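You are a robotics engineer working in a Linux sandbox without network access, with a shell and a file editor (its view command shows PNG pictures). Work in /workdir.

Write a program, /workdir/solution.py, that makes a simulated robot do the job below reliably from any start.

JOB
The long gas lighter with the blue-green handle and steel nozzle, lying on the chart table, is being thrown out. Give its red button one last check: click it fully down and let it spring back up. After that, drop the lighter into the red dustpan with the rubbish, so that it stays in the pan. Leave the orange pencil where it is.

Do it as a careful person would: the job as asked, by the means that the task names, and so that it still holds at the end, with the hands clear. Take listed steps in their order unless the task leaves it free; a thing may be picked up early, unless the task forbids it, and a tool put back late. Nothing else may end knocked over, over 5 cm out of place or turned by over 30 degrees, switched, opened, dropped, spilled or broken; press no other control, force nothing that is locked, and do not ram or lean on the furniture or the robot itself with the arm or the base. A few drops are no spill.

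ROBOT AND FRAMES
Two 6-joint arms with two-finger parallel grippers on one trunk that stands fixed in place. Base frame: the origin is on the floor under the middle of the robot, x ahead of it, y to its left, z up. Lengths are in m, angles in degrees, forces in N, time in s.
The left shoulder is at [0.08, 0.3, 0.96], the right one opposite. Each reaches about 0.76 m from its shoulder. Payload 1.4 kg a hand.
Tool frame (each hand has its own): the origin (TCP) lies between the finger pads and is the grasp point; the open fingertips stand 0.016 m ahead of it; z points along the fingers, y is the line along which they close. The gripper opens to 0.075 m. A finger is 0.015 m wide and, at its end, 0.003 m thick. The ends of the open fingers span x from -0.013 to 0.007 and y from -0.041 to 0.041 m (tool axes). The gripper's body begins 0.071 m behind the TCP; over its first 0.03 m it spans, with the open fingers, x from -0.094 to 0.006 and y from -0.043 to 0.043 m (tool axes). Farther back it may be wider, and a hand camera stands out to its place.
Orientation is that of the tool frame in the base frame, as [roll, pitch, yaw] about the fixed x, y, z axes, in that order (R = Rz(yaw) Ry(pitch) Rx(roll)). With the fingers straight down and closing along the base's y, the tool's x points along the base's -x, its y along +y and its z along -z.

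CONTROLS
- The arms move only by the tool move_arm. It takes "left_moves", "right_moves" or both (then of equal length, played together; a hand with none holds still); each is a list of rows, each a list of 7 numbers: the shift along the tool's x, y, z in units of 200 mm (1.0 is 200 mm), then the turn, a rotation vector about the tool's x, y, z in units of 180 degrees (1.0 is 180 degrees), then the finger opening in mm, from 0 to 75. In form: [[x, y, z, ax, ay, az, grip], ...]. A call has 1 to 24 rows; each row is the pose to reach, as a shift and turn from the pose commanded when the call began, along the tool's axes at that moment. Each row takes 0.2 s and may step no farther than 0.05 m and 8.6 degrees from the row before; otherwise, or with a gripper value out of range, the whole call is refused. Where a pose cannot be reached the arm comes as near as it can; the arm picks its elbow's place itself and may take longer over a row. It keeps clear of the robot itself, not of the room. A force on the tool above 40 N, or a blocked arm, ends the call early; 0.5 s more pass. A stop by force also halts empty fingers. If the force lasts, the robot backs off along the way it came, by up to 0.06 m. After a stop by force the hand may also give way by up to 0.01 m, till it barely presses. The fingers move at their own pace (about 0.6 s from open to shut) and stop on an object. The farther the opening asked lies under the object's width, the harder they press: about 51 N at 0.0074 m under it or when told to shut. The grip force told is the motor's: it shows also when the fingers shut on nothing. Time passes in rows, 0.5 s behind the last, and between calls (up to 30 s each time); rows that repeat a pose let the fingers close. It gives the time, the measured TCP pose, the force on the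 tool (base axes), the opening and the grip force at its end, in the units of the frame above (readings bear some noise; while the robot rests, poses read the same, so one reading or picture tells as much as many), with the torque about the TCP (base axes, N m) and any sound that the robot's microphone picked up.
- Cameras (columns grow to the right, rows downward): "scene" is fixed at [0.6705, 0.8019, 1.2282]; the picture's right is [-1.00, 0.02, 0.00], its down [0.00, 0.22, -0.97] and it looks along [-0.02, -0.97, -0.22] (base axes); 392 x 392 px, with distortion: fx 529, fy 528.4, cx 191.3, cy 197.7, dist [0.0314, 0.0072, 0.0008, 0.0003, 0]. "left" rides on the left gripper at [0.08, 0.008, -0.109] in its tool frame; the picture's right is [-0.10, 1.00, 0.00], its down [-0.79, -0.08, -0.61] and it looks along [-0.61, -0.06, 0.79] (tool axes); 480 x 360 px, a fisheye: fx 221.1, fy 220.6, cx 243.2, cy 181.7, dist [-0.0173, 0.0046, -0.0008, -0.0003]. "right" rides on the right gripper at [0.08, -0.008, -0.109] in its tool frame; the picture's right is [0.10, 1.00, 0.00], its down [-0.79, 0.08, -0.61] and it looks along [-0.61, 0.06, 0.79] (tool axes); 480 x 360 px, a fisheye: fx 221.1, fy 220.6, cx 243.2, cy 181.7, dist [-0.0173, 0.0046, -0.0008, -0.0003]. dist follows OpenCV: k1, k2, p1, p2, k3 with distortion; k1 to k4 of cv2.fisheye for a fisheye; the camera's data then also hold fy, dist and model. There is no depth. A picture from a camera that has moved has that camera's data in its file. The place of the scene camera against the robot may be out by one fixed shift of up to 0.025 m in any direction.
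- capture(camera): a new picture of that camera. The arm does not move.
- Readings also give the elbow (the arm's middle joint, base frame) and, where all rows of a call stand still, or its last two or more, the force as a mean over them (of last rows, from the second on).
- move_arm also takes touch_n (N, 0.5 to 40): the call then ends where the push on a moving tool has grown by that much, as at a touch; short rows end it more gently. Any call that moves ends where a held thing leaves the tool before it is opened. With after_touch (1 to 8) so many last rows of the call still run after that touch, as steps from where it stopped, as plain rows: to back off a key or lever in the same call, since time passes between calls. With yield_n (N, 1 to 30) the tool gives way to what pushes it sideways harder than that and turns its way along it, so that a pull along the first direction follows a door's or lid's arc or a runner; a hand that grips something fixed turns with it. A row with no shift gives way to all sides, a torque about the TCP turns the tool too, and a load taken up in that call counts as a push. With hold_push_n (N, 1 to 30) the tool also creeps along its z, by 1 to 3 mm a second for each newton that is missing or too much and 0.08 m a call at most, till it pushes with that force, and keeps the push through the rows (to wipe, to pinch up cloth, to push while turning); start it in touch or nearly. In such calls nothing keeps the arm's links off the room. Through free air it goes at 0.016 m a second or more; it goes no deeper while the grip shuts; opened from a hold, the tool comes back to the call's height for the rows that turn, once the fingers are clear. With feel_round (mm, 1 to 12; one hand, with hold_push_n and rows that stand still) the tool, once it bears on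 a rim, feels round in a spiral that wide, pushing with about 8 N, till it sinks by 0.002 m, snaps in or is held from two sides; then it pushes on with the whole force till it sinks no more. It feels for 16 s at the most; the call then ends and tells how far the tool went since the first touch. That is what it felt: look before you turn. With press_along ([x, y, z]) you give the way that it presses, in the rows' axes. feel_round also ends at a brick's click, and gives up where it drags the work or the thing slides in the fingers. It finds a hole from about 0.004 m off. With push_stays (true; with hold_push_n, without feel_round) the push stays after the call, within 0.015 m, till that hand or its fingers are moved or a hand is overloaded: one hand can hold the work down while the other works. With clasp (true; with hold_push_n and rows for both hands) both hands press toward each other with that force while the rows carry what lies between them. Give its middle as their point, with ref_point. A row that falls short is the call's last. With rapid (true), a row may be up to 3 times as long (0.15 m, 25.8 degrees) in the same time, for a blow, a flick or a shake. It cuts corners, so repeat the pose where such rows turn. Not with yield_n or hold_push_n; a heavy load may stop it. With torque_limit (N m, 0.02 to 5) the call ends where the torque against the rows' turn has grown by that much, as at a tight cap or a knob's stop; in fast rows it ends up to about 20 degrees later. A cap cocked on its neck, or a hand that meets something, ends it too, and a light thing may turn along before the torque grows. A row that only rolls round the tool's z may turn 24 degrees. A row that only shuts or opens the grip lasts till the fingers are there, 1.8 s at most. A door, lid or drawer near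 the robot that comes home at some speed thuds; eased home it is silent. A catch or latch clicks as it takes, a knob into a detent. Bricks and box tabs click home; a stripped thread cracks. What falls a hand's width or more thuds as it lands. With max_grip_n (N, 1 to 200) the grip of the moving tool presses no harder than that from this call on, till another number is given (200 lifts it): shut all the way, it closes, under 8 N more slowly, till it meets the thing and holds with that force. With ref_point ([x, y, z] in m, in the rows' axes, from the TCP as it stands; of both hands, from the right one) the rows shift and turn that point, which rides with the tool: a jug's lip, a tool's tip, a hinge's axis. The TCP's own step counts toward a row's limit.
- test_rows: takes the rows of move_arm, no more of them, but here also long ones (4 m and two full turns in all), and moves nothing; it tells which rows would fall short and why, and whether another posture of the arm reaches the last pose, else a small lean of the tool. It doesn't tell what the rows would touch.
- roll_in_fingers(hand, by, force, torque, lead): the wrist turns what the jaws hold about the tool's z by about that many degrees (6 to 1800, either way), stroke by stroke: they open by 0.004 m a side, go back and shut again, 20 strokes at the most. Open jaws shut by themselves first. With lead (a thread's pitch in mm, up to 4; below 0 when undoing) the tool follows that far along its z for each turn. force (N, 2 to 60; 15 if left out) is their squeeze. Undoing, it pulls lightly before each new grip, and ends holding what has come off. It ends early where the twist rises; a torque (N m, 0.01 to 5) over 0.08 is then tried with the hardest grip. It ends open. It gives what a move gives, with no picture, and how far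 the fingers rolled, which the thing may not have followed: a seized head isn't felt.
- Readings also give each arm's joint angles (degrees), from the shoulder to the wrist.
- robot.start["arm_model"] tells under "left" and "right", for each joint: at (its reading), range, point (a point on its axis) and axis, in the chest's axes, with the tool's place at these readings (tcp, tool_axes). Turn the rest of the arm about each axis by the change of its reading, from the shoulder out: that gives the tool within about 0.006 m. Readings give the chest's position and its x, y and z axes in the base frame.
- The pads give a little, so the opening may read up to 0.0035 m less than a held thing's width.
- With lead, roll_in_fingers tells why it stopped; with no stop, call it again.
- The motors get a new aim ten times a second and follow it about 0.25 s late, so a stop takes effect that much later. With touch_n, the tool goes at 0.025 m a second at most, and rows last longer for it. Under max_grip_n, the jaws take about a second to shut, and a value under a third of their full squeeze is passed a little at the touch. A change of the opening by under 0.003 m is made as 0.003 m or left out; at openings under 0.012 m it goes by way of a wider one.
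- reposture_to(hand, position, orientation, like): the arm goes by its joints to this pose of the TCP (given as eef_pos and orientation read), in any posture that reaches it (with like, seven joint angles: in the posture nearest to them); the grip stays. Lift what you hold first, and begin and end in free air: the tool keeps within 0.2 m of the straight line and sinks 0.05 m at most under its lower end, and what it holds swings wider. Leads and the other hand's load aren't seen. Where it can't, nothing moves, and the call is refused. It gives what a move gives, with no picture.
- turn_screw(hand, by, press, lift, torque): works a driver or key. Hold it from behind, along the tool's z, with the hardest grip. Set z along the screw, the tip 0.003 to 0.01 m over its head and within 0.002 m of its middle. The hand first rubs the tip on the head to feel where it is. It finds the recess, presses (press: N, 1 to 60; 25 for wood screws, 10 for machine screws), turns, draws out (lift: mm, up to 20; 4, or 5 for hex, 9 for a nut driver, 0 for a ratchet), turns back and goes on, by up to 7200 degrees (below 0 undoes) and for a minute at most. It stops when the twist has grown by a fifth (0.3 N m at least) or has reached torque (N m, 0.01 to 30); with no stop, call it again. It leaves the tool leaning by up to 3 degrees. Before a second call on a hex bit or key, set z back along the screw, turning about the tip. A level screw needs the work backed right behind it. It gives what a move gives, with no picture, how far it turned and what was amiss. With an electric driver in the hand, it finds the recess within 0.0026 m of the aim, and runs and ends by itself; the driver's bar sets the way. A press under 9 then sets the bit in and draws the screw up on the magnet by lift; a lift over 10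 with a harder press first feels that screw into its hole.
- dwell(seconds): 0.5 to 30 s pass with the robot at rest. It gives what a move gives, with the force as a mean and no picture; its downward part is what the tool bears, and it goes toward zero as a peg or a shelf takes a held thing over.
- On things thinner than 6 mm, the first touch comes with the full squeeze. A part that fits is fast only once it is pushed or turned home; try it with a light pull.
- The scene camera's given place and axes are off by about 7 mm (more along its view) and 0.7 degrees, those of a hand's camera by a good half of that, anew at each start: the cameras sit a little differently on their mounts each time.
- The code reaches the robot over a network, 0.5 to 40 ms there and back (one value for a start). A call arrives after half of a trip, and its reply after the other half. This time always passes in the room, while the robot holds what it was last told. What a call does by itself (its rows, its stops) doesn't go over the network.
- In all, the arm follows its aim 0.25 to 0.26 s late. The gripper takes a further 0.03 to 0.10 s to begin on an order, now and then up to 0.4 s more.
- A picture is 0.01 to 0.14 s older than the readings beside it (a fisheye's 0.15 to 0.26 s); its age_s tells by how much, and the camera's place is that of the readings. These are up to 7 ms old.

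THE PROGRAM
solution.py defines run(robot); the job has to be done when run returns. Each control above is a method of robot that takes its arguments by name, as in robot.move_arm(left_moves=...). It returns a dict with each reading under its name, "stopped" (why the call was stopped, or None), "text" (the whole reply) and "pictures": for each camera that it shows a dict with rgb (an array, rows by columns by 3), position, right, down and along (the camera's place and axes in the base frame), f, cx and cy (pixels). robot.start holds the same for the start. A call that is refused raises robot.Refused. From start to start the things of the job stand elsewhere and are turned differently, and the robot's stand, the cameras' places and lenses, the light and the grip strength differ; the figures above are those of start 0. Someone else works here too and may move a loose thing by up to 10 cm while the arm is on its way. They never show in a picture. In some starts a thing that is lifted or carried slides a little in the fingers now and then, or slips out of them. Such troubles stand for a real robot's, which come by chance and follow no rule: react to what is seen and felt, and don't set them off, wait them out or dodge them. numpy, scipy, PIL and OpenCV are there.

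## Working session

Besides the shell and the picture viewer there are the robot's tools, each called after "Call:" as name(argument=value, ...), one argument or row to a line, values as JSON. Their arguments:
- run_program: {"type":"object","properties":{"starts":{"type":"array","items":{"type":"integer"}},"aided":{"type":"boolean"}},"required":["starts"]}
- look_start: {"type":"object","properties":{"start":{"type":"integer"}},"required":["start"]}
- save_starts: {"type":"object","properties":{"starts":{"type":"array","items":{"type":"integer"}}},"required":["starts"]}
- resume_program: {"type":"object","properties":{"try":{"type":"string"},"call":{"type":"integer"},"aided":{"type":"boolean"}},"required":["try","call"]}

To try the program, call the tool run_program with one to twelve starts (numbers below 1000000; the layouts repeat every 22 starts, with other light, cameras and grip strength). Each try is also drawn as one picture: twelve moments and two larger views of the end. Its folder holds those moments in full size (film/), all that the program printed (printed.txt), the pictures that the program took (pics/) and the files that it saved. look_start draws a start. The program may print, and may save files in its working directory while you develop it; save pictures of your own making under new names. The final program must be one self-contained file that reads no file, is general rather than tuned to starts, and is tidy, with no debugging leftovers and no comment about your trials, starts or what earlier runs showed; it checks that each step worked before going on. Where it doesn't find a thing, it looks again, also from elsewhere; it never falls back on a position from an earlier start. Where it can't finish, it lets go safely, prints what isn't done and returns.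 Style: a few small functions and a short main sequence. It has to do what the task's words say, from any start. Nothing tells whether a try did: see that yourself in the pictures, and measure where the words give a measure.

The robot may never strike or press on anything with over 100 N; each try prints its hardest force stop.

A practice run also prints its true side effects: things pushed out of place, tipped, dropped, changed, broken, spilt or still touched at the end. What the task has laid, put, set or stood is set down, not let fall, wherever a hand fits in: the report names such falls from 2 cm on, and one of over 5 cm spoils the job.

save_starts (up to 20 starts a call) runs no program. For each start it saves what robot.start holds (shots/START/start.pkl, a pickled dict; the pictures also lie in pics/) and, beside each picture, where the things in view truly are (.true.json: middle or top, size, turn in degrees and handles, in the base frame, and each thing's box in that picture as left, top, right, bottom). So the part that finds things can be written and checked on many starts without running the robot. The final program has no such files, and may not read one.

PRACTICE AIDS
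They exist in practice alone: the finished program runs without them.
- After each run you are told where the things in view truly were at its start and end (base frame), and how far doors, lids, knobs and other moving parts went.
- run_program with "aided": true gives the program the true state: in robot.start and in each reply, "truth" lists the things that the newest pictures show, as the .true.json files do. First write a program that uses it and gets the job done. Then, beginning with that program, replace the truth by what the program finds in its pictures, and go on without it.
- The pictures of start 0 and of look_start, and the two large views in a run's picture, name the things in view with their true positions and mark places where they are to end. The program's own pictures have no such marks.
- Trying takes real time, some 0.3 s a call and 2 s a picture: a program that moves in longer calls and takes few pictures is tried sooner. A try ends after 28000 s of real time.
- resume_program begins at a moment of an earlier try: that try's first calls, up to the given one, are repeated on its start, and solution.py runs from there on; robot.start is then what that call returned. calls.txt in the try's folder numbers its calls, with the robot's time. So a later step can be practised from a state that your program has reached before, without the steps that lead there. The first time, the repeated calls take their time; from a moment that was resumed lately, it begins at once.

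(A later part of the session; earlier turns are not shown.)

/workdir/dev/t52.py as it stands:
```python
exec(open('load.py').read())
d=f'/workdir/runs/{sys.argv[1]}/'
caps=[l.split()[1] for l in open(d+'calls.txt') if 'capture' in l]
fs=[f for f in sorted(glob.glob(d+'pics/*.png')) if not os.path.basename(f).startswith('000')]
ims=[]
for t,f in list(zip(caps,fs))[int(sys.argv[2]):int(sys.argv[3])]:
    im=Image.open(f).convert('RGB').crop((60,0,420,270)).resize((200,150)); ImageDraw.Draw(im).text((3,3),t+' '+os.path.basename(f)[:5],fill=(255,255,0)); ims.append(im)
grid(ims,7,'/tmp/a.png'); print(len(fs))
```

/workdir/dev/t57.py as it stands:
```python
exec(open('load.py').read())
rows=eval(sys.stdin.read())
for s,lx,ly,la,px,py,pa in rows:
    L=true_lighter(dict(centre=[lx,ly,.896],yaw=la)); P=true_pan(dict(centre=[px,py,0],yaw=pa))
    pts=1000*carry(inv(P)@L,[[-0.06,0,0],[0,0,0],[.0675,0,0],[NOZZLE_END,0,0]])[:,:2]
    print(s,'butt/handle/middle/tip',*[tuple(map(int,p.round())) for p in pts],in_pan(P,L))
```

Call:
run_program(
  starts=[511,512,513,514,515,516,517,518,519,520,521],
)

```text
start 511: the program ran to its end; ended at 123 s after 80 calls; force stops 0; side effects: none; picture: runs/037_start511/film.png
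truly, at the start (base frame, m): long gas lighter middle [0.343, 0.589, 0.892], turned -123.0 degrees; dustpan middle [0.576, 0.488, 0.912], turned 62.0 degrees; top navigation drawer middle [0.404, 0.488, 0.724], slid to 0.0 (shut 0.0, open 0.336); harbour chart middle [0.042, 0.877, 0.88], its own corners [[-0.214, 0.906, 0.88], [0.098, 0.625, 0.88], [0.299, 0.848, 0.881], [-0.013, 1.129, 0.88]], 100% lying open; chart pencil middle [0.446, 0.771, 0.884], turned -45.0 degrees; plotter power button middle [0.462, 0.73, 1.15], slid to -0.0 (shut 0.0, open 0.003); plotter mark button middle [0.515, 0.677, 1.15], slid to -0.0 (shut 0.0, open 0.003)
truly, at the end (base frame, m): lighter button middle [0.586, 0.558, 0.913], slid to -0.0 (shut 0.0, open 0.003); long gas lighter middle [0.604, 0.531, 0.896], turned -57.0 degrees; dustpan middle [0.576, 0.489, 0.912], turned 62.0 degrees; plotter clear button middle [0.568, 0.624, 1.15], slid to -0.0 (shut 0.0, open 0.003); plotter mark button middle [0.515, 0.677, 1.15], slid to -0.0 (shut 0.0, open 0.003); plotter power button middle [0.462, 0.73, 1.15], slid to -0.0 (shut 0.0, open 0.003); anchor watch knob middle [0.641, 0.545, 1.28], turned to 0.0 degrees (shut 0.0, open 150.0); top navigation drawer middle [0.404, 0.488, 0.724], slid to 0.0 (shut 0.0, open 0.336)
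truly, parts that move: top navigation drawer slides from 0 (shut) to 336 (open) mm: 0 at the start, 0 to 0 on the way, 0 at the end; plotter power button slides from 0 (shut) to 3 (open) mm: -0 at the start, -0 to -0 on the way, -0 at the end; plotter mark button slides from 0 (shut) to 3 (open) mm: -0 at the start, -0 to -0 on the way, -0 at the end; plotter clear button slides from 0 (shut) to 3 (open) mm: -0 at the start, -0 to -0 on the way, -0 at the end; print button slides from 0 (shut) to 3 (open) mm: -0 at the start, -0 to -0 on the way, -0 at the end; pilot book door latch turns from 0 (shut) to 90 (open) degrees: 0 at the start, 0 to 0 on the way, 0 at the end; anchor watch knob turns from 0 (shut) to 150 (open) degrees: 0 at the start, 0 to 0 on the way, 0 at the end; lighter button slides from 0 (shut) to 3 (open) mm: -0 at the start, -0 to 3 on the way, -0 at the end

start 512: the program ran to its end; ended at 127 s after 94 calls; force stops 0; side effects: none; picture: runs/037_start512/film.png
truly, at the start (base frame, m): lighter button middle [0.446, 0.097, 0.909], slid to -0.0 (shut 0.0, open 0.003); long gas lighter middle [0.444, 0.065, 0.892], turned -93.0 degrees; dustpan middle [0.705, -0.064, 0.912], turned -94.0 degrees; pilot book door latch middle [0.405, -0.208, 0.84], turned to 0.0 degrees (shut 0.0, open 90.0); portable radio middle [0.65, -0.35, 1.015], turned -90.0 degrees; top navigation drawer middle [0.581, 0.06, 0.724], slid to 0.0 (shut 0.0, open 0.336); chart pencil middle [0.706, 0.23, 0.884], turned -90.0 degrees; harbour chart middle [0.6, 0.59, 0.88], its own corners [[0.439, 0.792, 0.88], [0.461, 0.372, 0.88], [0.761, 0.388, 0.881], [0.739, 0.808, 0.88]], 100% lying open; top chart drawer middle [0.578, 0.58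, 0.743], slid to 0.0 (shut 0.0, open 0.336); pilot book door middle [0.421, -0.289, 0.476], turned to 0.0 degrees (shut 0.0, open 105.0)
truly, at the end (base frame, m): lighter button middle [0.712, -0.148, 0.913], slid to -0.0 (shut 0.0, open 0.003); long gas lighter middle [0.685, -0.167, 0.896], turned -145.0 degrees; dustpan middle [0.705, -0.064, 0.912], turned -94.0 degrees; pilot book door latch middle [0.405, -0.208, 0.84], turned to 0.0 degrees (shut 0.0, open 90.0); portable radio middle [0.65, -0.35, 1.015], turned -90.0 degrees; harbour chart middle [0.6, 0.59, 0.88], its own corners [[0.439, 0.792, 0.88], [0.461, 0.372, 0.88], [0.761, 0.388, 0.881], [0.739, 0.808, 0.88]], 100% lying open
truly, parts that move: lighter button slides from 0 (shut) to 3 (open) mm: -0 at the start, -0 to 3 on the way, -0 at the end; pilot book door latch turns from 0 (shut) to 90 (open) degrees: 0 at the start, 0 to 0 on the way, 0 at the end; top navigation drawer slides from 0 (shut) to 336 (open) mm: 0 at the start, 0 to 0 on the way, 0 at the end; top chart drawer slides from 0 (shut) to 336 (open) mm: 0 at the start, 0 to 0 on the way, 0 at the end; pilot book door turns from 0 (shut) to 105 (open) degrees: 0 at the start, 0 to 0 on the way, 0 at the end; plotter mark button slides from 0 (shut) to 3 (open) mm: -0 at the start, -0 to -0 on the way, -0 at the end; plotter power button slides from 0 (shut) to 3 (open) mm: -0 at the start, -0 to -0 on the way, -0 at the end; plotter clear button slides from 0 (shut) to 3 (open) mm: -0 at the start, -0 to -0 on the way, -0 at the end

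start 513: the program ran to its end; ended at 104 s after 79 calls; force stops 0; side effects: none; picture: runs/037_start513/film.png
truly, at the start (base frame, m): lighter button middle [0.405, -0.006, 0.909], slid to -0.0 (shut 0.0, open 0.003); long gas lighter middle [0.397, -0.037, 0.892], turned -105.0 degrees; dustpan middle [0.649, -0.102, 0.912], turned -90.0 degrees; pilot book door latch middle [0.355, -0.258, 0.84], turned to 0.0 degrees (shut 0.0, open 90.0); portable radio middle [0.6, -0.4, 1.015], turned -90.0 degrees; harbour chart middle [0.55, 0.54, 0.88], its own corners [[0.389, 0.742, 0.88], [0.411, 0.322, 0.88], [0.711, 0.338, 0.881], [0.689, 0.758, 0.88]], 100% lying open; top chart drawer middle [0.528, 0.53, 0.743], slid to 0.0 (shut 0.0, open 0.336); top navigation drawer middle [0.531, 0.01, 0.724], slid to 0.0 (shut 0.0, open 0.336); chart pencil middle [0.692, 0.18, 0.884], turned -90.0 degrees; pilot book door middle [0.371, -0.339, 0.476], turned to 0.0 degrees (shut 0.0, open 105.0); fourth chart drawer middle [0.528, 0.53, 0.597], slid to -0.0 (shut 0.0, open 0.336)
truly, at the end (base frame, m): lighter button middle [0.64, -0.155, 0.913], slid to -0.0 (shut 0.0, open 0.003); long gas lighter middle [0.662, -0.179, 0.896], turned -47.0 degrees; dustpan middle [0.649, -0.102, 0.912], turned -90.0 degrees; pilot book door latch middle [0.355, -0.258, 0.84], turned to 0.0 degrees (shut 0.0, open 90.0); portable radio middle [0.6, -0.4, 1.015], turned -90.0 degrees; harbour chart middle [0.55, 0.54, 0.88], its own corners [[0.389, 0.742, 0.88], [0.411, 0.322, 0.88], [0.711, 0.338, 0.881], [0.689, 0.758, 0.88]], 100% lying open; shoal depth knob middle [0.739, -0.395, 1.195], turned to 0.0 degrees (shut 0.0, open 150.0)
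truly, parts that move: lighter button slides from 0 (shut) to 3 (open) mm: -0 at the start, -0 to 3 on the way, -0 at the end; pilot book door latch turns from 0 (shut) to 90 (open) degrees: 0 at the start, 0 to 0 on the way, 0 at the end; top chart drawer slides from 0 (shut) to 336 (open) mm: 0 at the start, 0 to 0 on the way, 0 at the end; top navigation drawer slides from 0 (shut) to 336 (open) mm: 0 at the start, 0 to 0 on the way, 0 at the end; pilot book door turns from 0 (shut) to 105 (open) degrees: 0 at the start, 0 to 0 on the way, 0 at the end; fourth chart drawer slides from 0 (shut) to 336 (open) mm: -0 at the start, -0 to -0 on the way, -0 at the end; plotter power button slides from 0 (shut) to 3 (open) mm: -0 at the start, -0 to -0 on the way, -0 at the end; plotter mark button slides from 0 (shut) to 3 (open) mm: -0 at the start, -0 to -0 on the way, -0 at the end

start 514: the program ran to its end; ended at 375 s after 186 calls; force stops 0; side effects: none; picture: runs/037_start514/film.png
truly, at the start (base frame, m): lighter button middle [0.576, 0.272, 0.909], slid to -0.0 (shut 0.0, open 0.003); long gas lighter middle [0.544, 0.278, 0.892], turned 169.0 degrees; dustpan middle [0.676, -0.059, 0.912], turned -31.0 degrees; pilot book door latch middle [0.455, -0.208, 0.84], turned to 0.0 degrees (shut 0.0, open 90.0); portable radio middle [0.7, -0.35, 1.015], turned -90.0 degrees; top navigation drawer middle [0.631, 0.06, 0.724], slid to 0.0 (shut 0.0, open 0.336); harbour chart middle [0.65, 0.59, 0.88], its own corners [[0.489, 0.792, 0.88], [0.511, 0.372, 0.88], [0.811, 0.388, 0.881], [0.789, 0.808, 0.88]], 100% lying open; top chart drawer middle [0.628, 0.58, 0.743], slid to 0.0 (shut 0.0, open 0.336); chart pencil middle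 [0.799, 0.23, 0.884], turned -90.0 degrees; pilot book door middle [0.471, -0.289, 0.476], turned to 0.0 degrees (shut 0.0, open 105.0)
truly, at the end (base frame, m): lighter button middle [0.745, -0.113, 0.913], slid to -0.0 (shut 0.0, open 0.003); long gas lighter middle [0.776, -0.104, 0.896], turned 17.0 degrees; dustpan middle [0.676, -0.059, 0.912], turned -31.0 degrees; pilot book door latch middle [0.455, -0.208, 0.84], turned to 0.0 degrees (shut 0.0, open 90.0); portable radio middle [0.7, -0.35, 1.015], turned -90.0 degrees
truly, parts that move: lighter button slides from 0 (shut) to 3 (open) mm: -0 at the start, -0 to 3 on the way, -0 at the end; pilot book door latch turns from 0 (shut) to 90 (open) degrees: 0 at the start, 0 to 0 on the way, 0 at the end; top navigation drawer slides from 0 (shut) to 336 (open) mm: 0 at the start, 0 to 0 on the way, 0 at the end; top chart drawer slides from 0 (shut) to 336 (open) mm: 0 at the start, 0 to 0 on the way, 0 at the end; pilot book door turns from 0 (shut) to 105 (open) degrees: 0 at the start, 0 to 0 on the way, 0 at the end; plotter power button slides from 0 (shut) to 3 (open) mm: -0 at the start, -0 to -0 on the way, -0 at the end; plotter mark button slides from 0 (shut) to 3 (open) mm: -0 at the start, -0 to -0 on the way, -0 at the end; plotter clear button slides from 0 (shut) to 3 (open) mm: -0 at the start, -0 to -0 on the way, -0 at the end

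start 515: the program ran to its end; ended at 85 s after 63 calls; force stops 0; side effects: none; picture: runs/037_start515/film.png
truly, at the start (base frame, m): lighter button middle [0.504, 0.138, 0.909], slid to -0.0 (shut 0.0, open 0.003); long gas lighter middle [0.499, 0.17, 0.892], turned 99.0 degrees; dustpan middle [0.699, -0.187, 0.912], turned -173.0 degrees; pilot book door latch middle [0.405, -0.258, 0.84], turned to 0.0 degrees (shut 0.0, open 90.0); portable radio middle [0.65, -0.4, 1.015], turned -90.0 degrees; harbour chart middle [0.6, 0.54, 0.88], its own corners [[0.439, 0.742, 0.88], [0.461, 0.322, 0.88], [0.761, 0.338, 0.881], [0.739, 0.758, 0.88]], 100% lying open; top chart drawer middle [0.578, 0.53, 0.743], slid to 0.0 (shut 0.0, open 0.336); chart pencil middle [0.65, 0.115, 0.884], turned -90.0 degrees; pilot book door middle [0.421, -0.339, 0.476], turned to 0.0 degrees (shut 0.0, open 105.0); top navigation drawer middle [0.581, 0.01, 0.724], slid to 0.0 (shut 0.0, open 0.336)
truly, at the end (base frame, m): lighter button middle [0.62, -0.17, 0.914], slid to -0.0 (shut 0.0, open 0.003); long gas lighter middle [0.641, -0.193, 0.896], turned -48.0 degrees; dustpan middle [0.699, -0.187, 0.912], turned -173.0 degrees; pilot book door latch middle [0.405, -0.258, 0.84], turned to 0.0 degrees (shut 0.0, open 90.0); portable radio middle [0.65, -0.4, 1.015], turned -90.0 degrees; harbour chart middle [0.6, 0.54, 0.88], its own corners [[0.439, 0.742, 0.88], [0.461, 0.322, 0.88], [0.761, 0.338, 0.881], [0.739, 0.758, 0.88]], 100% lying open
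truly, parts that move: lighter button slides from 0 (shut) to 3 (open) mm: -0 at the start, -0 to 3 on the way, -0 at the end; pilot book door latch turns from 0 (shut) to 90 (open) degrees: 0 at the start, 0 to 0 on the way, 0 at the end; top chart drawer slides from 0 (shut) to 336 (open) mm: 0 at the start, 0 to 0 on the way, 0 at the end; pilot book door turns from 0 (shut) to 105 (open) degrees: 0 at the start, 0 to 0 on the way, 0 at the end; top navigation drawer slides from 0 (shut) to 336 (open) mm: 0 at the start, 0 to 0 on the way, 0 at the end; plotter power button slides from 0 (shut) to 3 (open) mm: -0 at the start, -0 to -0 on the way, -0 at the end; plotter mark button slides from 0 (shut) to 3 (open) mm: -0 at the start, -0 to -0 on the way, -0 at the end; echo sounder switch turns from -24 (shut) to 24 (open) degrees: -24 at the start, -24 to -24 on the way, -24 at the end

start 516: the program ran to its end; ended at 92 s after 69 calls; force stops 0; side effects: none; picture: runs/037_start516/film.png
truly, at the start (base frame, m): lighter button middle [0.602, 0.284, 0.909], slid to -0.0 (shut 0.0, open 0.003); long gas lighter middle [0.575, 0.267, 0.892], turned -148.0 degrees; dustpan middle [0.644, -0.04, 0.912], turned 90.0 degrees; pilot book door latch middle [0.405, -0.158, 0.84], turned to 0.0 degrees (shut 0.0, open 90.0); portable radio middle [0.65, -0.3, 1.015], turned -90.0 degrees; top navigation drawer middle [0.581, 0.11, 0.724], slid to 0.0 (shut 0.0, open 0.336); pilot book door middle [0.421, -0.239, 0.476], turned to 0.0 degrees (shut 0.0, open 105.0); harbour chart middle [0.6, 0.64, 0.88], its own corners [[0.439, 0.842, 0.88], [0.461, 0.422, 0.88], [0.761, 0.438, 0.881], [0.739, 0.858, 0.88]], 100% lying open
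truly, at the end (base frame, m): lighter button middle [0.641, 0.014, 0.913], slid to -0.0 (shut 0.0, open 0.003); long gas lighter middle [0.663, 0.039, 0.896], turned 48.0 degrees; dustpan middle [0.644, -0.04, 0.912], turned 90.0 degrees; pilot book door latch middle [0.405, -0.158, 0.84], turned to 0.0 degrees (shut 0.0, open 90.0); portable radio middle [0.65, -0.3, 1.015], turned -90.0 degrees
truly, parts that move: lighter button slides from 0 (shut) to 3 (open) mm: -0 at the start, -0 to 3 on the way, -0 at the end; pilot book door latch turns from 0 (shut) to 90 (open) degrees: 0 at the start, 0 to 0 on the way, 0 at the end; top navigation drawer slides from 0 (shut) to 336 (open) mm: 0 at the start, 0 to 0 on the way, 0 at the end; pilot book door turns from 0 (shut) to 105 (open) degrees: 0 at the start, 0 to 0 on the way, 0 at the end; plotter power button slides from 0 (shut) to 3 (open) mm: -0 at the start, -0 to -0 on the way, -0 at the end; plotter mark button slides from 0 (shut) to 3 (open) mm: -0 at the start, -0 to -0 on the way, -0 at the end; plotter clear button slides from 0 (shut) to 3 (open) mm: -0 at the start, -0 to -0 on the way, -0 at the end; print button slides from 0 (shut) to 3 (open) mm: -0 at the start, -0 to -0 on the way, -0 at the end

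start 517: the program ran to its end; ended at 150 s after 100 calls; force stops 0; side effects: none; picture: runs/037_start517/film.png
truly, at the start (base frame, m): lighter button middle [0.517, 0.272, 0.909], slid to -0.0 (shut 0.0, open 0.003); long gas lighter middle [0.486, 0.282, 0.892], turned 163.0 degrees; dustpan middle [0.699, -0.052, 0.912], turned -90.0 degrees; pilot book door latch middle [0.405, -0.208, 0.84], turned to 0.0 degrees (shut 0.0, open 90.0); portable radio middle [0.65, -0.35, 1.015], turned -90.0 degrees; top navigation drawer middle [0.581, 0.06, 0.724], slid to 0.0 (shut 0.0, open 0.336); harbour chart middle [0.6, 0.59, 0.88], its own corners [[0.439, 0.792, 0.88], [0.461, 0.372, 0.88], [0.761, 0.388, 0.881], [0.739, 0.808, 0.88]], 100% lying open; top chart drawer middle [0.578, 0.58, 0.743], slid to 0.0 (shut 0.0, open 0.336); pilot book door middle [0.421, -0.289, 0.476], turned to 0.0 degrees (shut 0.0, open 105.0); chart pencil middle [0.742, 0.23, 0.884], turned -90.0 degrees
truly, at the end (base frame, m): long gas lighter middle [0.715, -0.121, 0.896], turned -36.0 degrees; dustpan middle [0.699, -0.052, 0.912], turned -90.0 degrees; pilot book door latch middle [0.405, -0.208, 0.84], turned to 0.0 degrees (shut 0.0, open 90.0); portable radio middle [0.65, -0.35, 1.015], turned -90.0 degrees; harbour chart middle [0.6, 0.59, 0.88], its own corners [[0.439, 0.792, 0.88], [0.461, 0.372, 0.88], [0.761, 0.388, 0.881], [0.739, 0.808, 0.88]], 100% lying open
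truly, parts that move: lighter button slides from 0 (shut) to 3 (open) mm: -0 at the start, -0 to 3 on the way, -0 at the end; pilot book door latch turns from 0 (shut) to 90 (open) degrees: 0 at the start, 0 to 0 on the way, 0 at the end; top navigation drawer slides from 0 (shut) to 336 (open) mm: 0 at the start, 0 to 0 on the way, 0 at the end; top chart drawer slides from 0 (shut) to 336 (open) mm: 0 at the start, 0 to 0 on the way, 0 at the end; pilot book door turns from 0 (shut) to 105 (open) degrees: 0 at the start, 0 to 0 on the way, 0 at the end; plotter power button slides from 0 (shut) to 3 (open) mm: -0 at the start, -0 to -0 on the way, -0 at the end; plotter mark button slides from 0 (shut) to 3 (open) mm: -0 at the start, -0 to -0 on the way, -0 at the end; plotter clear button slides from 0 (shut) to 3 (open) mm: -0 at the start, -0 to -0 on the way, -0 at the end

start 518: the program ran to its end; ended at 93 s after 67 calls; force stops 0; side effects: none; picture: runs/037_start518/film.png
truly, at the start (base frame, m): lighter button middle [0.387, 0.075, 0.909], slid to -0.0 (shut 0.0, open 0.003); long gas lighter middle [0.387, 0.042, 0.892], turned -90.0 degrees; dustpan middle [0.56, -0.165, 0.912], turned -90.0 degrees; pilot book door latch middle [0.355, -0.258, 0.84], turned to 0.0 degrees (shut 0.0, open 90.0); chart pencil middle [0.567, 0.18, 0.884], turned -90.0 degrees; portable radio middle [0.6, -0.4, 1.015], turned -90.0 degrees; harbour chart middle [0.55, 0.54, 0.88], its own corners [[0.389, 0.742, 0.88], [0.411, 0.322, 0.88], [0.711, 0.338, 0.881], [0.689, 0.758, 0.88]], 100% lying open; top chart drawer middle [0.528, 0.53, 0.743], slid to 0.0 (shut 0.0, open 0.336); top navigation drawer middle [0.531, 0.01, 0.724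], slid to 0.0 (shut 0.0, open 0.336); pilot book door middle [0.371, -0.339, 0.476], turned to 0.0 degrees (shut 0.0, open 105.0); fourth chart drawer middle [0.528, 0.53, 0.597], slid to -0.0 (shut 0.0, open 0.336)
truly, at the end (base frame, m): lighter button middle [0.589, -0.234, 0.913], slid to -0.0 (shut 0.0, open 0.003); long gas lighter middle [0.564, -0.255, 0.896], turned -141.0 degrees; dustpan middle [0.56, -0.165, 0.912], turned -90.0 degrees; pilot book door latch middle [0.355, -0.258, 0.84], turned to 0.0 degrees (shut 0.0, open 90.0); portable radio middle [0.6, -0.4, 1.015], turned -90.0 degrees; harbour chart middle [0.55, 0.54, 0.88], its own corners [[0.389, 0.742, 0.88], [0.411, 0.322, 0.88], [0.711, 0.338, 0.881], [0.689, 0.758, 0.88]], 100% lying open; chart pencil middle [0.567, 0.18, 0.884], turned -90.0 degrees; shoal depth knob middle [0.739, -0.395, 1.195], turned to 0.0 degrees (shut 0.0, open 150.0)
truly, parts that move: lighter button slides from 0 (shut) to 3 (open) mm: -0 at the start, -0 to 3 on the way, -0 at the end; pilot book door latch turns from 0 (shut) to 90 (open) degrees: 0 at the start, 0 to 0 on the way, 0 at the end; top chart drawer slides from 0 (shut) to 336 (open) mm: 0 at the start, 0 to 0 on the way, 0 at the end; top navigation drawer slides from 0 (shut) to 336 (open) mm: 0 at the start, 0 to 0 on the way, 0 at the end; pilot book door turns from 0 (shut) to 105 (open) degrees: 0 at the start, 0 to 0 on the way, 0 at the end; fourth chart drawer slides from 0 (shut) to 336 (open) mm: -0 at the start, -0 to -0 on the way, -0 at the end; plotter power button slides from 0 (shut) to 3 (open) mm: -0 at the start, -0 to -0 on the way, -0 at the end; plotter mark button slides from 0 (shut) to 3 (open) mm: -0 at the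 start, -0 to -0 on the way, -0 at the end

start 519: the program ran to its end; ended at 103 s after 81 calls; force stops 0; side effects: none; picture: runs/037_start519/film.png
truly, at the start (base frame, m): lighter button middle [0.551, 0.032, 0.909], slid to -0.0 (shut 0.0, open 0.003); long gas lighter middle [0.556, 0.0, 0.892], turned -83.0 degrees; dustpan middle [0.726, -0.052, 0.912], turned -90.0 degrees; pilot book door latch middle [0.455, -0.208, 0.84], turned to 0.0 degrees (shut 0.0, open 90.0); portable radio middle [0.7, -0.35, 1.015], turned -90.0 degrees; top navigation drawer middle [0.631, 0.06, 0.724], slid to 0.0 (shut 0.0, open 0.336); chart pencil middle [0.769, 0.23, 0.884], turned -90.0 degrees; harbour chart middle [0.65, 0.59, 0.88], its own corners [[0.489, 0.792, 0.88], [0.511, 0.372, 0.88], [0.811, 0.388, 0.881], [0.789, 0.808, 0.88]], 100% lying open; top chart drawer middle [0.628, 0.58, 0.743], slid to 0.0 (shut 0.0, open 0.336); pilot book door middle [0.471, -0.289, 0.476], turned to 0.0 degrees (shut 0.0, open 105.0)
truly, at the end (base frame, m): lighter button middle [0.714, -0.102, 0.913], slid to -0.0 (shut 0.0, open 0.003); long gas lighter middle [0.739, -0.122, 0.896], turned -38.0 degrees; dustpan middle [0.726, -0.052, 0.912], turned -90.0 degrees; pilot book door latch middle [0.455, -0.208, 0.84], turned to 0.0 degrees (shut 0.0, open 90.0); portable radio middle [0.7, -0.35, 1.015], turned -90.0 degrees
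truly, parts that move: lighter button slides from 0 (shut) to 3 (open) mm: -0 at the start, -0 to 3 on the way, -0 at the end; pilot book door latch turns from 0 (shut) to 90 (open) degrees: 0 at the start, 0 to 0 on the way, 0 at the end; top navigation drawer slides from 0 (shut) to 336 (open) mm: 0 at the start, 0 to 0 on the way, 0 at the end; top chart drawer slides from 0 (shut) to 336 (open) mm: 0 at the start, 0 to 0 on the way, 0 at the end; pilot book door turns from 0 (shut) to 105 (open) degrees: 0 at the start, 0 to 0 on the way, 0 at the end; plotter clear button slides from 0 (shut) to 3 (open) mm: -0 at the start, -0 to -0 on the way, -0 at the end; plotter mark button slides from 0 (shut) to 3 (open) mm: -0 at the start, -0 to -0 on the way, -0 at the end; plotter power button slides from 0 (shut) to 3 (open) mm: -0 at the start, -0 to -0 on the way, -0 at the end

start 520: the program ran to its end; ended at 83 s after 65 calls; force stops 0; side effects: none; picture: runs/037_start520/film.png
truly, at the start (base frame, m): lighter button middle [0.487, 0.125, 0.909], slid to -0.0 (shut 0.0, open 0.003); long gas lighter middle [0.487, 0.092, 0.892], turned -90.0 degrees; dustpan middle [0.647, -0.083, 0.912], turned -91.0 degrees; pilot book door latch middle [0.455, -0.208, 0.84], turned to 0.0 degrees (shut 0.0, open 90.0); chart pencil middle [0.667, 0.23, 0.884], turned -90.0 degrees; portable radio middle [0.7, -0.35, 1.015], turned -90.0 degrees; top navigation drawer middle [0.631, 0.06, 0.724], slid to 0.0 (shut 0.0, open 0.336); harbour chart middle [0.65, 0.59, 0.88], its own corners [[0.489, 0.792, 0.88], [0.511, 0.372, 0.88], [0.811, 0.388, 0.881], [0.789, 0.808, 0.88]], 100% lying open; top chart drawer middle [0.628, 0.58,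 0.743], slid to 0.0 (shut 0.0, open 0.336); pilot book door middle [0.471, -0.289, 0.476], turned to 0.0 degrees (shut 0.0, open 105.0)
truly, at the end (base frame, m): lighter button middle [0.615, -0.14, 0.913], slid to -0.0 (shut 0.0, open 0.003); long gas lighter middle [0.639, -0.162, 0.896], turned -43.0 degrees; dustpan middle [0.647, -0.083, 0.912], turned -91.0 degrees; pilot book door latch middle [0.455, -0.208, 0.84], turned to 0.0 degrees (shut 0.0, open 90.0); portable radio middle [0.7, -0.35, 1.015], turned -90.0 degrees
truly, parts that move: lighter button slides from 0 (shut) to 3 (open) mm: -0 at the start, -0 to 3 on the way, -0 at the end; pilot book door latch turns from 0 (shut) to 90 (open) degrees: 0 at the start, 0 to 0 on the way, 0 at the end; top navigation drawer slides from 0 (shut) to 336 (open) mm: 0 at the start, 0 to 0 on the way, 0 at the end; top chart drawer slides from 0 (shut) to 336 (open) mm: 0 at the start, 0 to 0 on the way, 0 at the end; pilot book door turns from 0 (shut) to 105 (open) degrees: 0 at the start, 0 to 0 on the way, 0 at the end; plotter mark button slides from 0 (shut) to 3 (open) mm: -0 at the start, -0 to -0 on the way, -0 at the end; plotter power button slides from 0 (shut) to 3 (open) mm: -0 at the start, -0 to -0 on the way, -0 at the end; plotter clear button slides from 0 (shut) to 3 (open) mm: -0 at the start, -0 to -0 on the way, -0 at the end

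start 521: the program ran to its end; ended at 79 s after 63 calls; force stops 0; side effects: none; picture: runs/037_start521/film.png
truly, at the start (base frame, m): lighter button middle [0.439, 0.23, 0.909], slid to -0.0 (shut 0.0, open 0.003); long gas lighter middle [0.419, 0.256, 0.892], turned 128.0 degrees; dustpan middle [0.617, -0.042, 0.912], turned 160.0 degrees; pilot book door latch middle [0.355, -0.158, 0.84], turned to 0.0 degrees (shut 0.0, open 90.0); portable radio middle [0.6, -0.3, 1.015], turned -90.0 degrees; top navigation drawer middle [0.531, 0.11, 0.724], slid to 0.0 (shut 0.0, open 0.336); pilot book door middle [0.371, -0.239, 0.476], turned to 0.0 degrees (shut 0.0, open 105.0); harbour chart middle [0.55, 0.64, 0.88], its own corners [[0.389, 0.842, 0.88], [0.411, 0.422, 0.88], [0.711, 0.438, 0.881], [0.689, 0.858, 0.88]], 100% lying open; chart pencil middle [0.73, 0.28, 0.884], turned -90.0 degrees; top chart drawer middle [0.528, 0.63, 0.743], slid to 0.0 (shut 0.0, open 0.336)
truly, at the end (base frame, m): lighter button middle [0.57, -0.01, 0.913], slid to -0.0 (shut 0.0, open 0.003); long gas lighter middle [0.541, -0.026, 0.896], turned -151.0 degrees; dustpan middle [0.617, -0.041, 0.912], turned 160.0 degrees; portable radio middle [0.6, -0.3, 1.015], turned -90.0 degrees; pilot book door latch middle [0.355, -0.158, 0.84], turned to 0.0 degrees (shut 0.0, open 90.0); harbour chart middle [0.55, 0.64, 0.88], its own corners [[0.389, 0.842, 0.88], [0.411, 0.422, 0.88], [0.711, 0.438, 0.881], [0.689, 0.858, 0.88]], 100% lying open
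truly, parts that move: lighter button slides from 0 (shut) to 3 (open) mm: -0 at the start, -0 to 3 on the way, -0 at the end; pilot book door latch turns from 0 (shut) to 90 (open) degrees: 0 at the start, 0 to 0 on the way, 0 at the end; top navigation drawer slides from 0 (shut) to 336 (open) mm: 0 at the start, 0 to 0 on the way, 0 at the end; pilot book door turns from 0 (shut) to 105 (open) degrees: 0 at the start, 0 to 0 on the way, 0 at the end; top chart drawer slides from 0 (shut) to 336 (open) mm: 0 at the start, 0 to 0 on the way, 0 at the end; plotter mark button slides from 0 (shut) to 3 (open) mm: -0 at the start, -0 to -0 on the way, -0 at the end; plotter clear button slides from 0 (shut) to 3 (open) mm: -0 at the start, -0 to -0 on the way, -0 at the end; plotter power button slides from 0 (shut) to 3 (open) mm: -0 at the start, -0 to -0 on the way, -0 at the end
```

```bash
cd /workdir; for d in runs/037_*; do echo "$d: $(wc -c < $d/printed.txt) $(cat $d/printed.txt)"; done; cd dev; echo "[(511,0.604,0.531,-57,0.576,0.489,62),(512,0.685,-0.167,-145,0.705,-0.064,-94),(513,0.662,-0.179,-47,0.649,-0.102,-90),(514,0.776,-0.104,17,0.676,-0.059,-31),(515,0.641,-0.193,-48,0.699,-0.187,-173),(516,0.663,0.039,48,0.644,-0.04,90),(517,0.715,-0.121,-36,0.699,-0.052,-90),(518,0.564,-0.255,-141,0.56,-0.165,-90),(519,0.739,-0.122,-38,0.726,-0.052,-90),(520,0.639,-0.162,-43,0.647,-0.083,-91),(521,0.541,-0.026,-151,0.617,-0.041,160)]" | python t57.py
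for s in 511 512 513 514 515 516 517 518 519 520 521; do python t52.py 037_start$s 0 49 >/dev/null; cp /tmp/a.png /tmp/s$s.png; done; python - <<'E'
from PIL import Image
def stack(ss,out,k=1):
    ims=[Image.open(f'/tmp/s{s}.png') for s in ss]
    o=Image.new('RGB',(max(i.width for i in ims),sum(i.height+14 for i in ims)),(255,255,255))
    y=0
    for i in ims: o.paste(i,(0,y)); y+=i.height+14
    o.save(out); print(out,o.size)
stack((511,512,513),'/tmp/b1.png'); stack((514,517),'/tmp/b2.png'); stack((515,516,518,519),'/tmp/b3.png'); stack((520,521),'/tmp/b4.png')
E
```

```text
runs/037_start511: 0 
runs/037_start512: 0 
runs/037_start513: 0 
runs/037_start514: 0 
runs/037_start515: 0 
runs/037_start516: 0 
runs/037_start517: 0 
runs/037_start518: 0 
runs/037_start519: 0 
runs/037_start520: 0 
runs/037_start521: 0 
511 butt/handle/middle/tip (71, 107) (41, 54) (9, -5) (-53, -117) True
512 butt/handle/middle/tip (-18, 86) (20, 40) (63, -13) (143, -112) True
513 butt/handle/middle/tip (-58, -74) (-14, -33) (36, 13) (129, 100) True
514 butt/handle/middle/tip (-18, -82) (22, -37) (67, 13) (153, 108) True
515 butt/handle/middle/tip (90, -106) (56, -56) (17, -1) (-56, 103) True
516 butt/handle/middle/tip (-57, 66) (-13, 26) (38, -19) (132, -104) True
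517 butt/handle/middle/tip (-47, -87) (-12, -39) (28, 16) (102, 119) True
518 butt/handle/middle/tip (-32, 103) (6, 56) (48, 4) (129, -95) True
519 butt/handle/middle/tip (-50, -87) (-13, -40) (28, 13) (107, 113) True
520 butt/handle/middle/tip (-48, -101) (-8, -57) (38, -7) (123, 88) True
521 butt/handle/middle/tip (-49, -84) (-9, -39) (35, 12) (119, 108) True
/tmp/b1.png (1400, 1392)
/tmp/b2.png (1400, 1378)
/tmp/b3.png (1400, 1406)
/tmp/b4.png (1400, 628)
```

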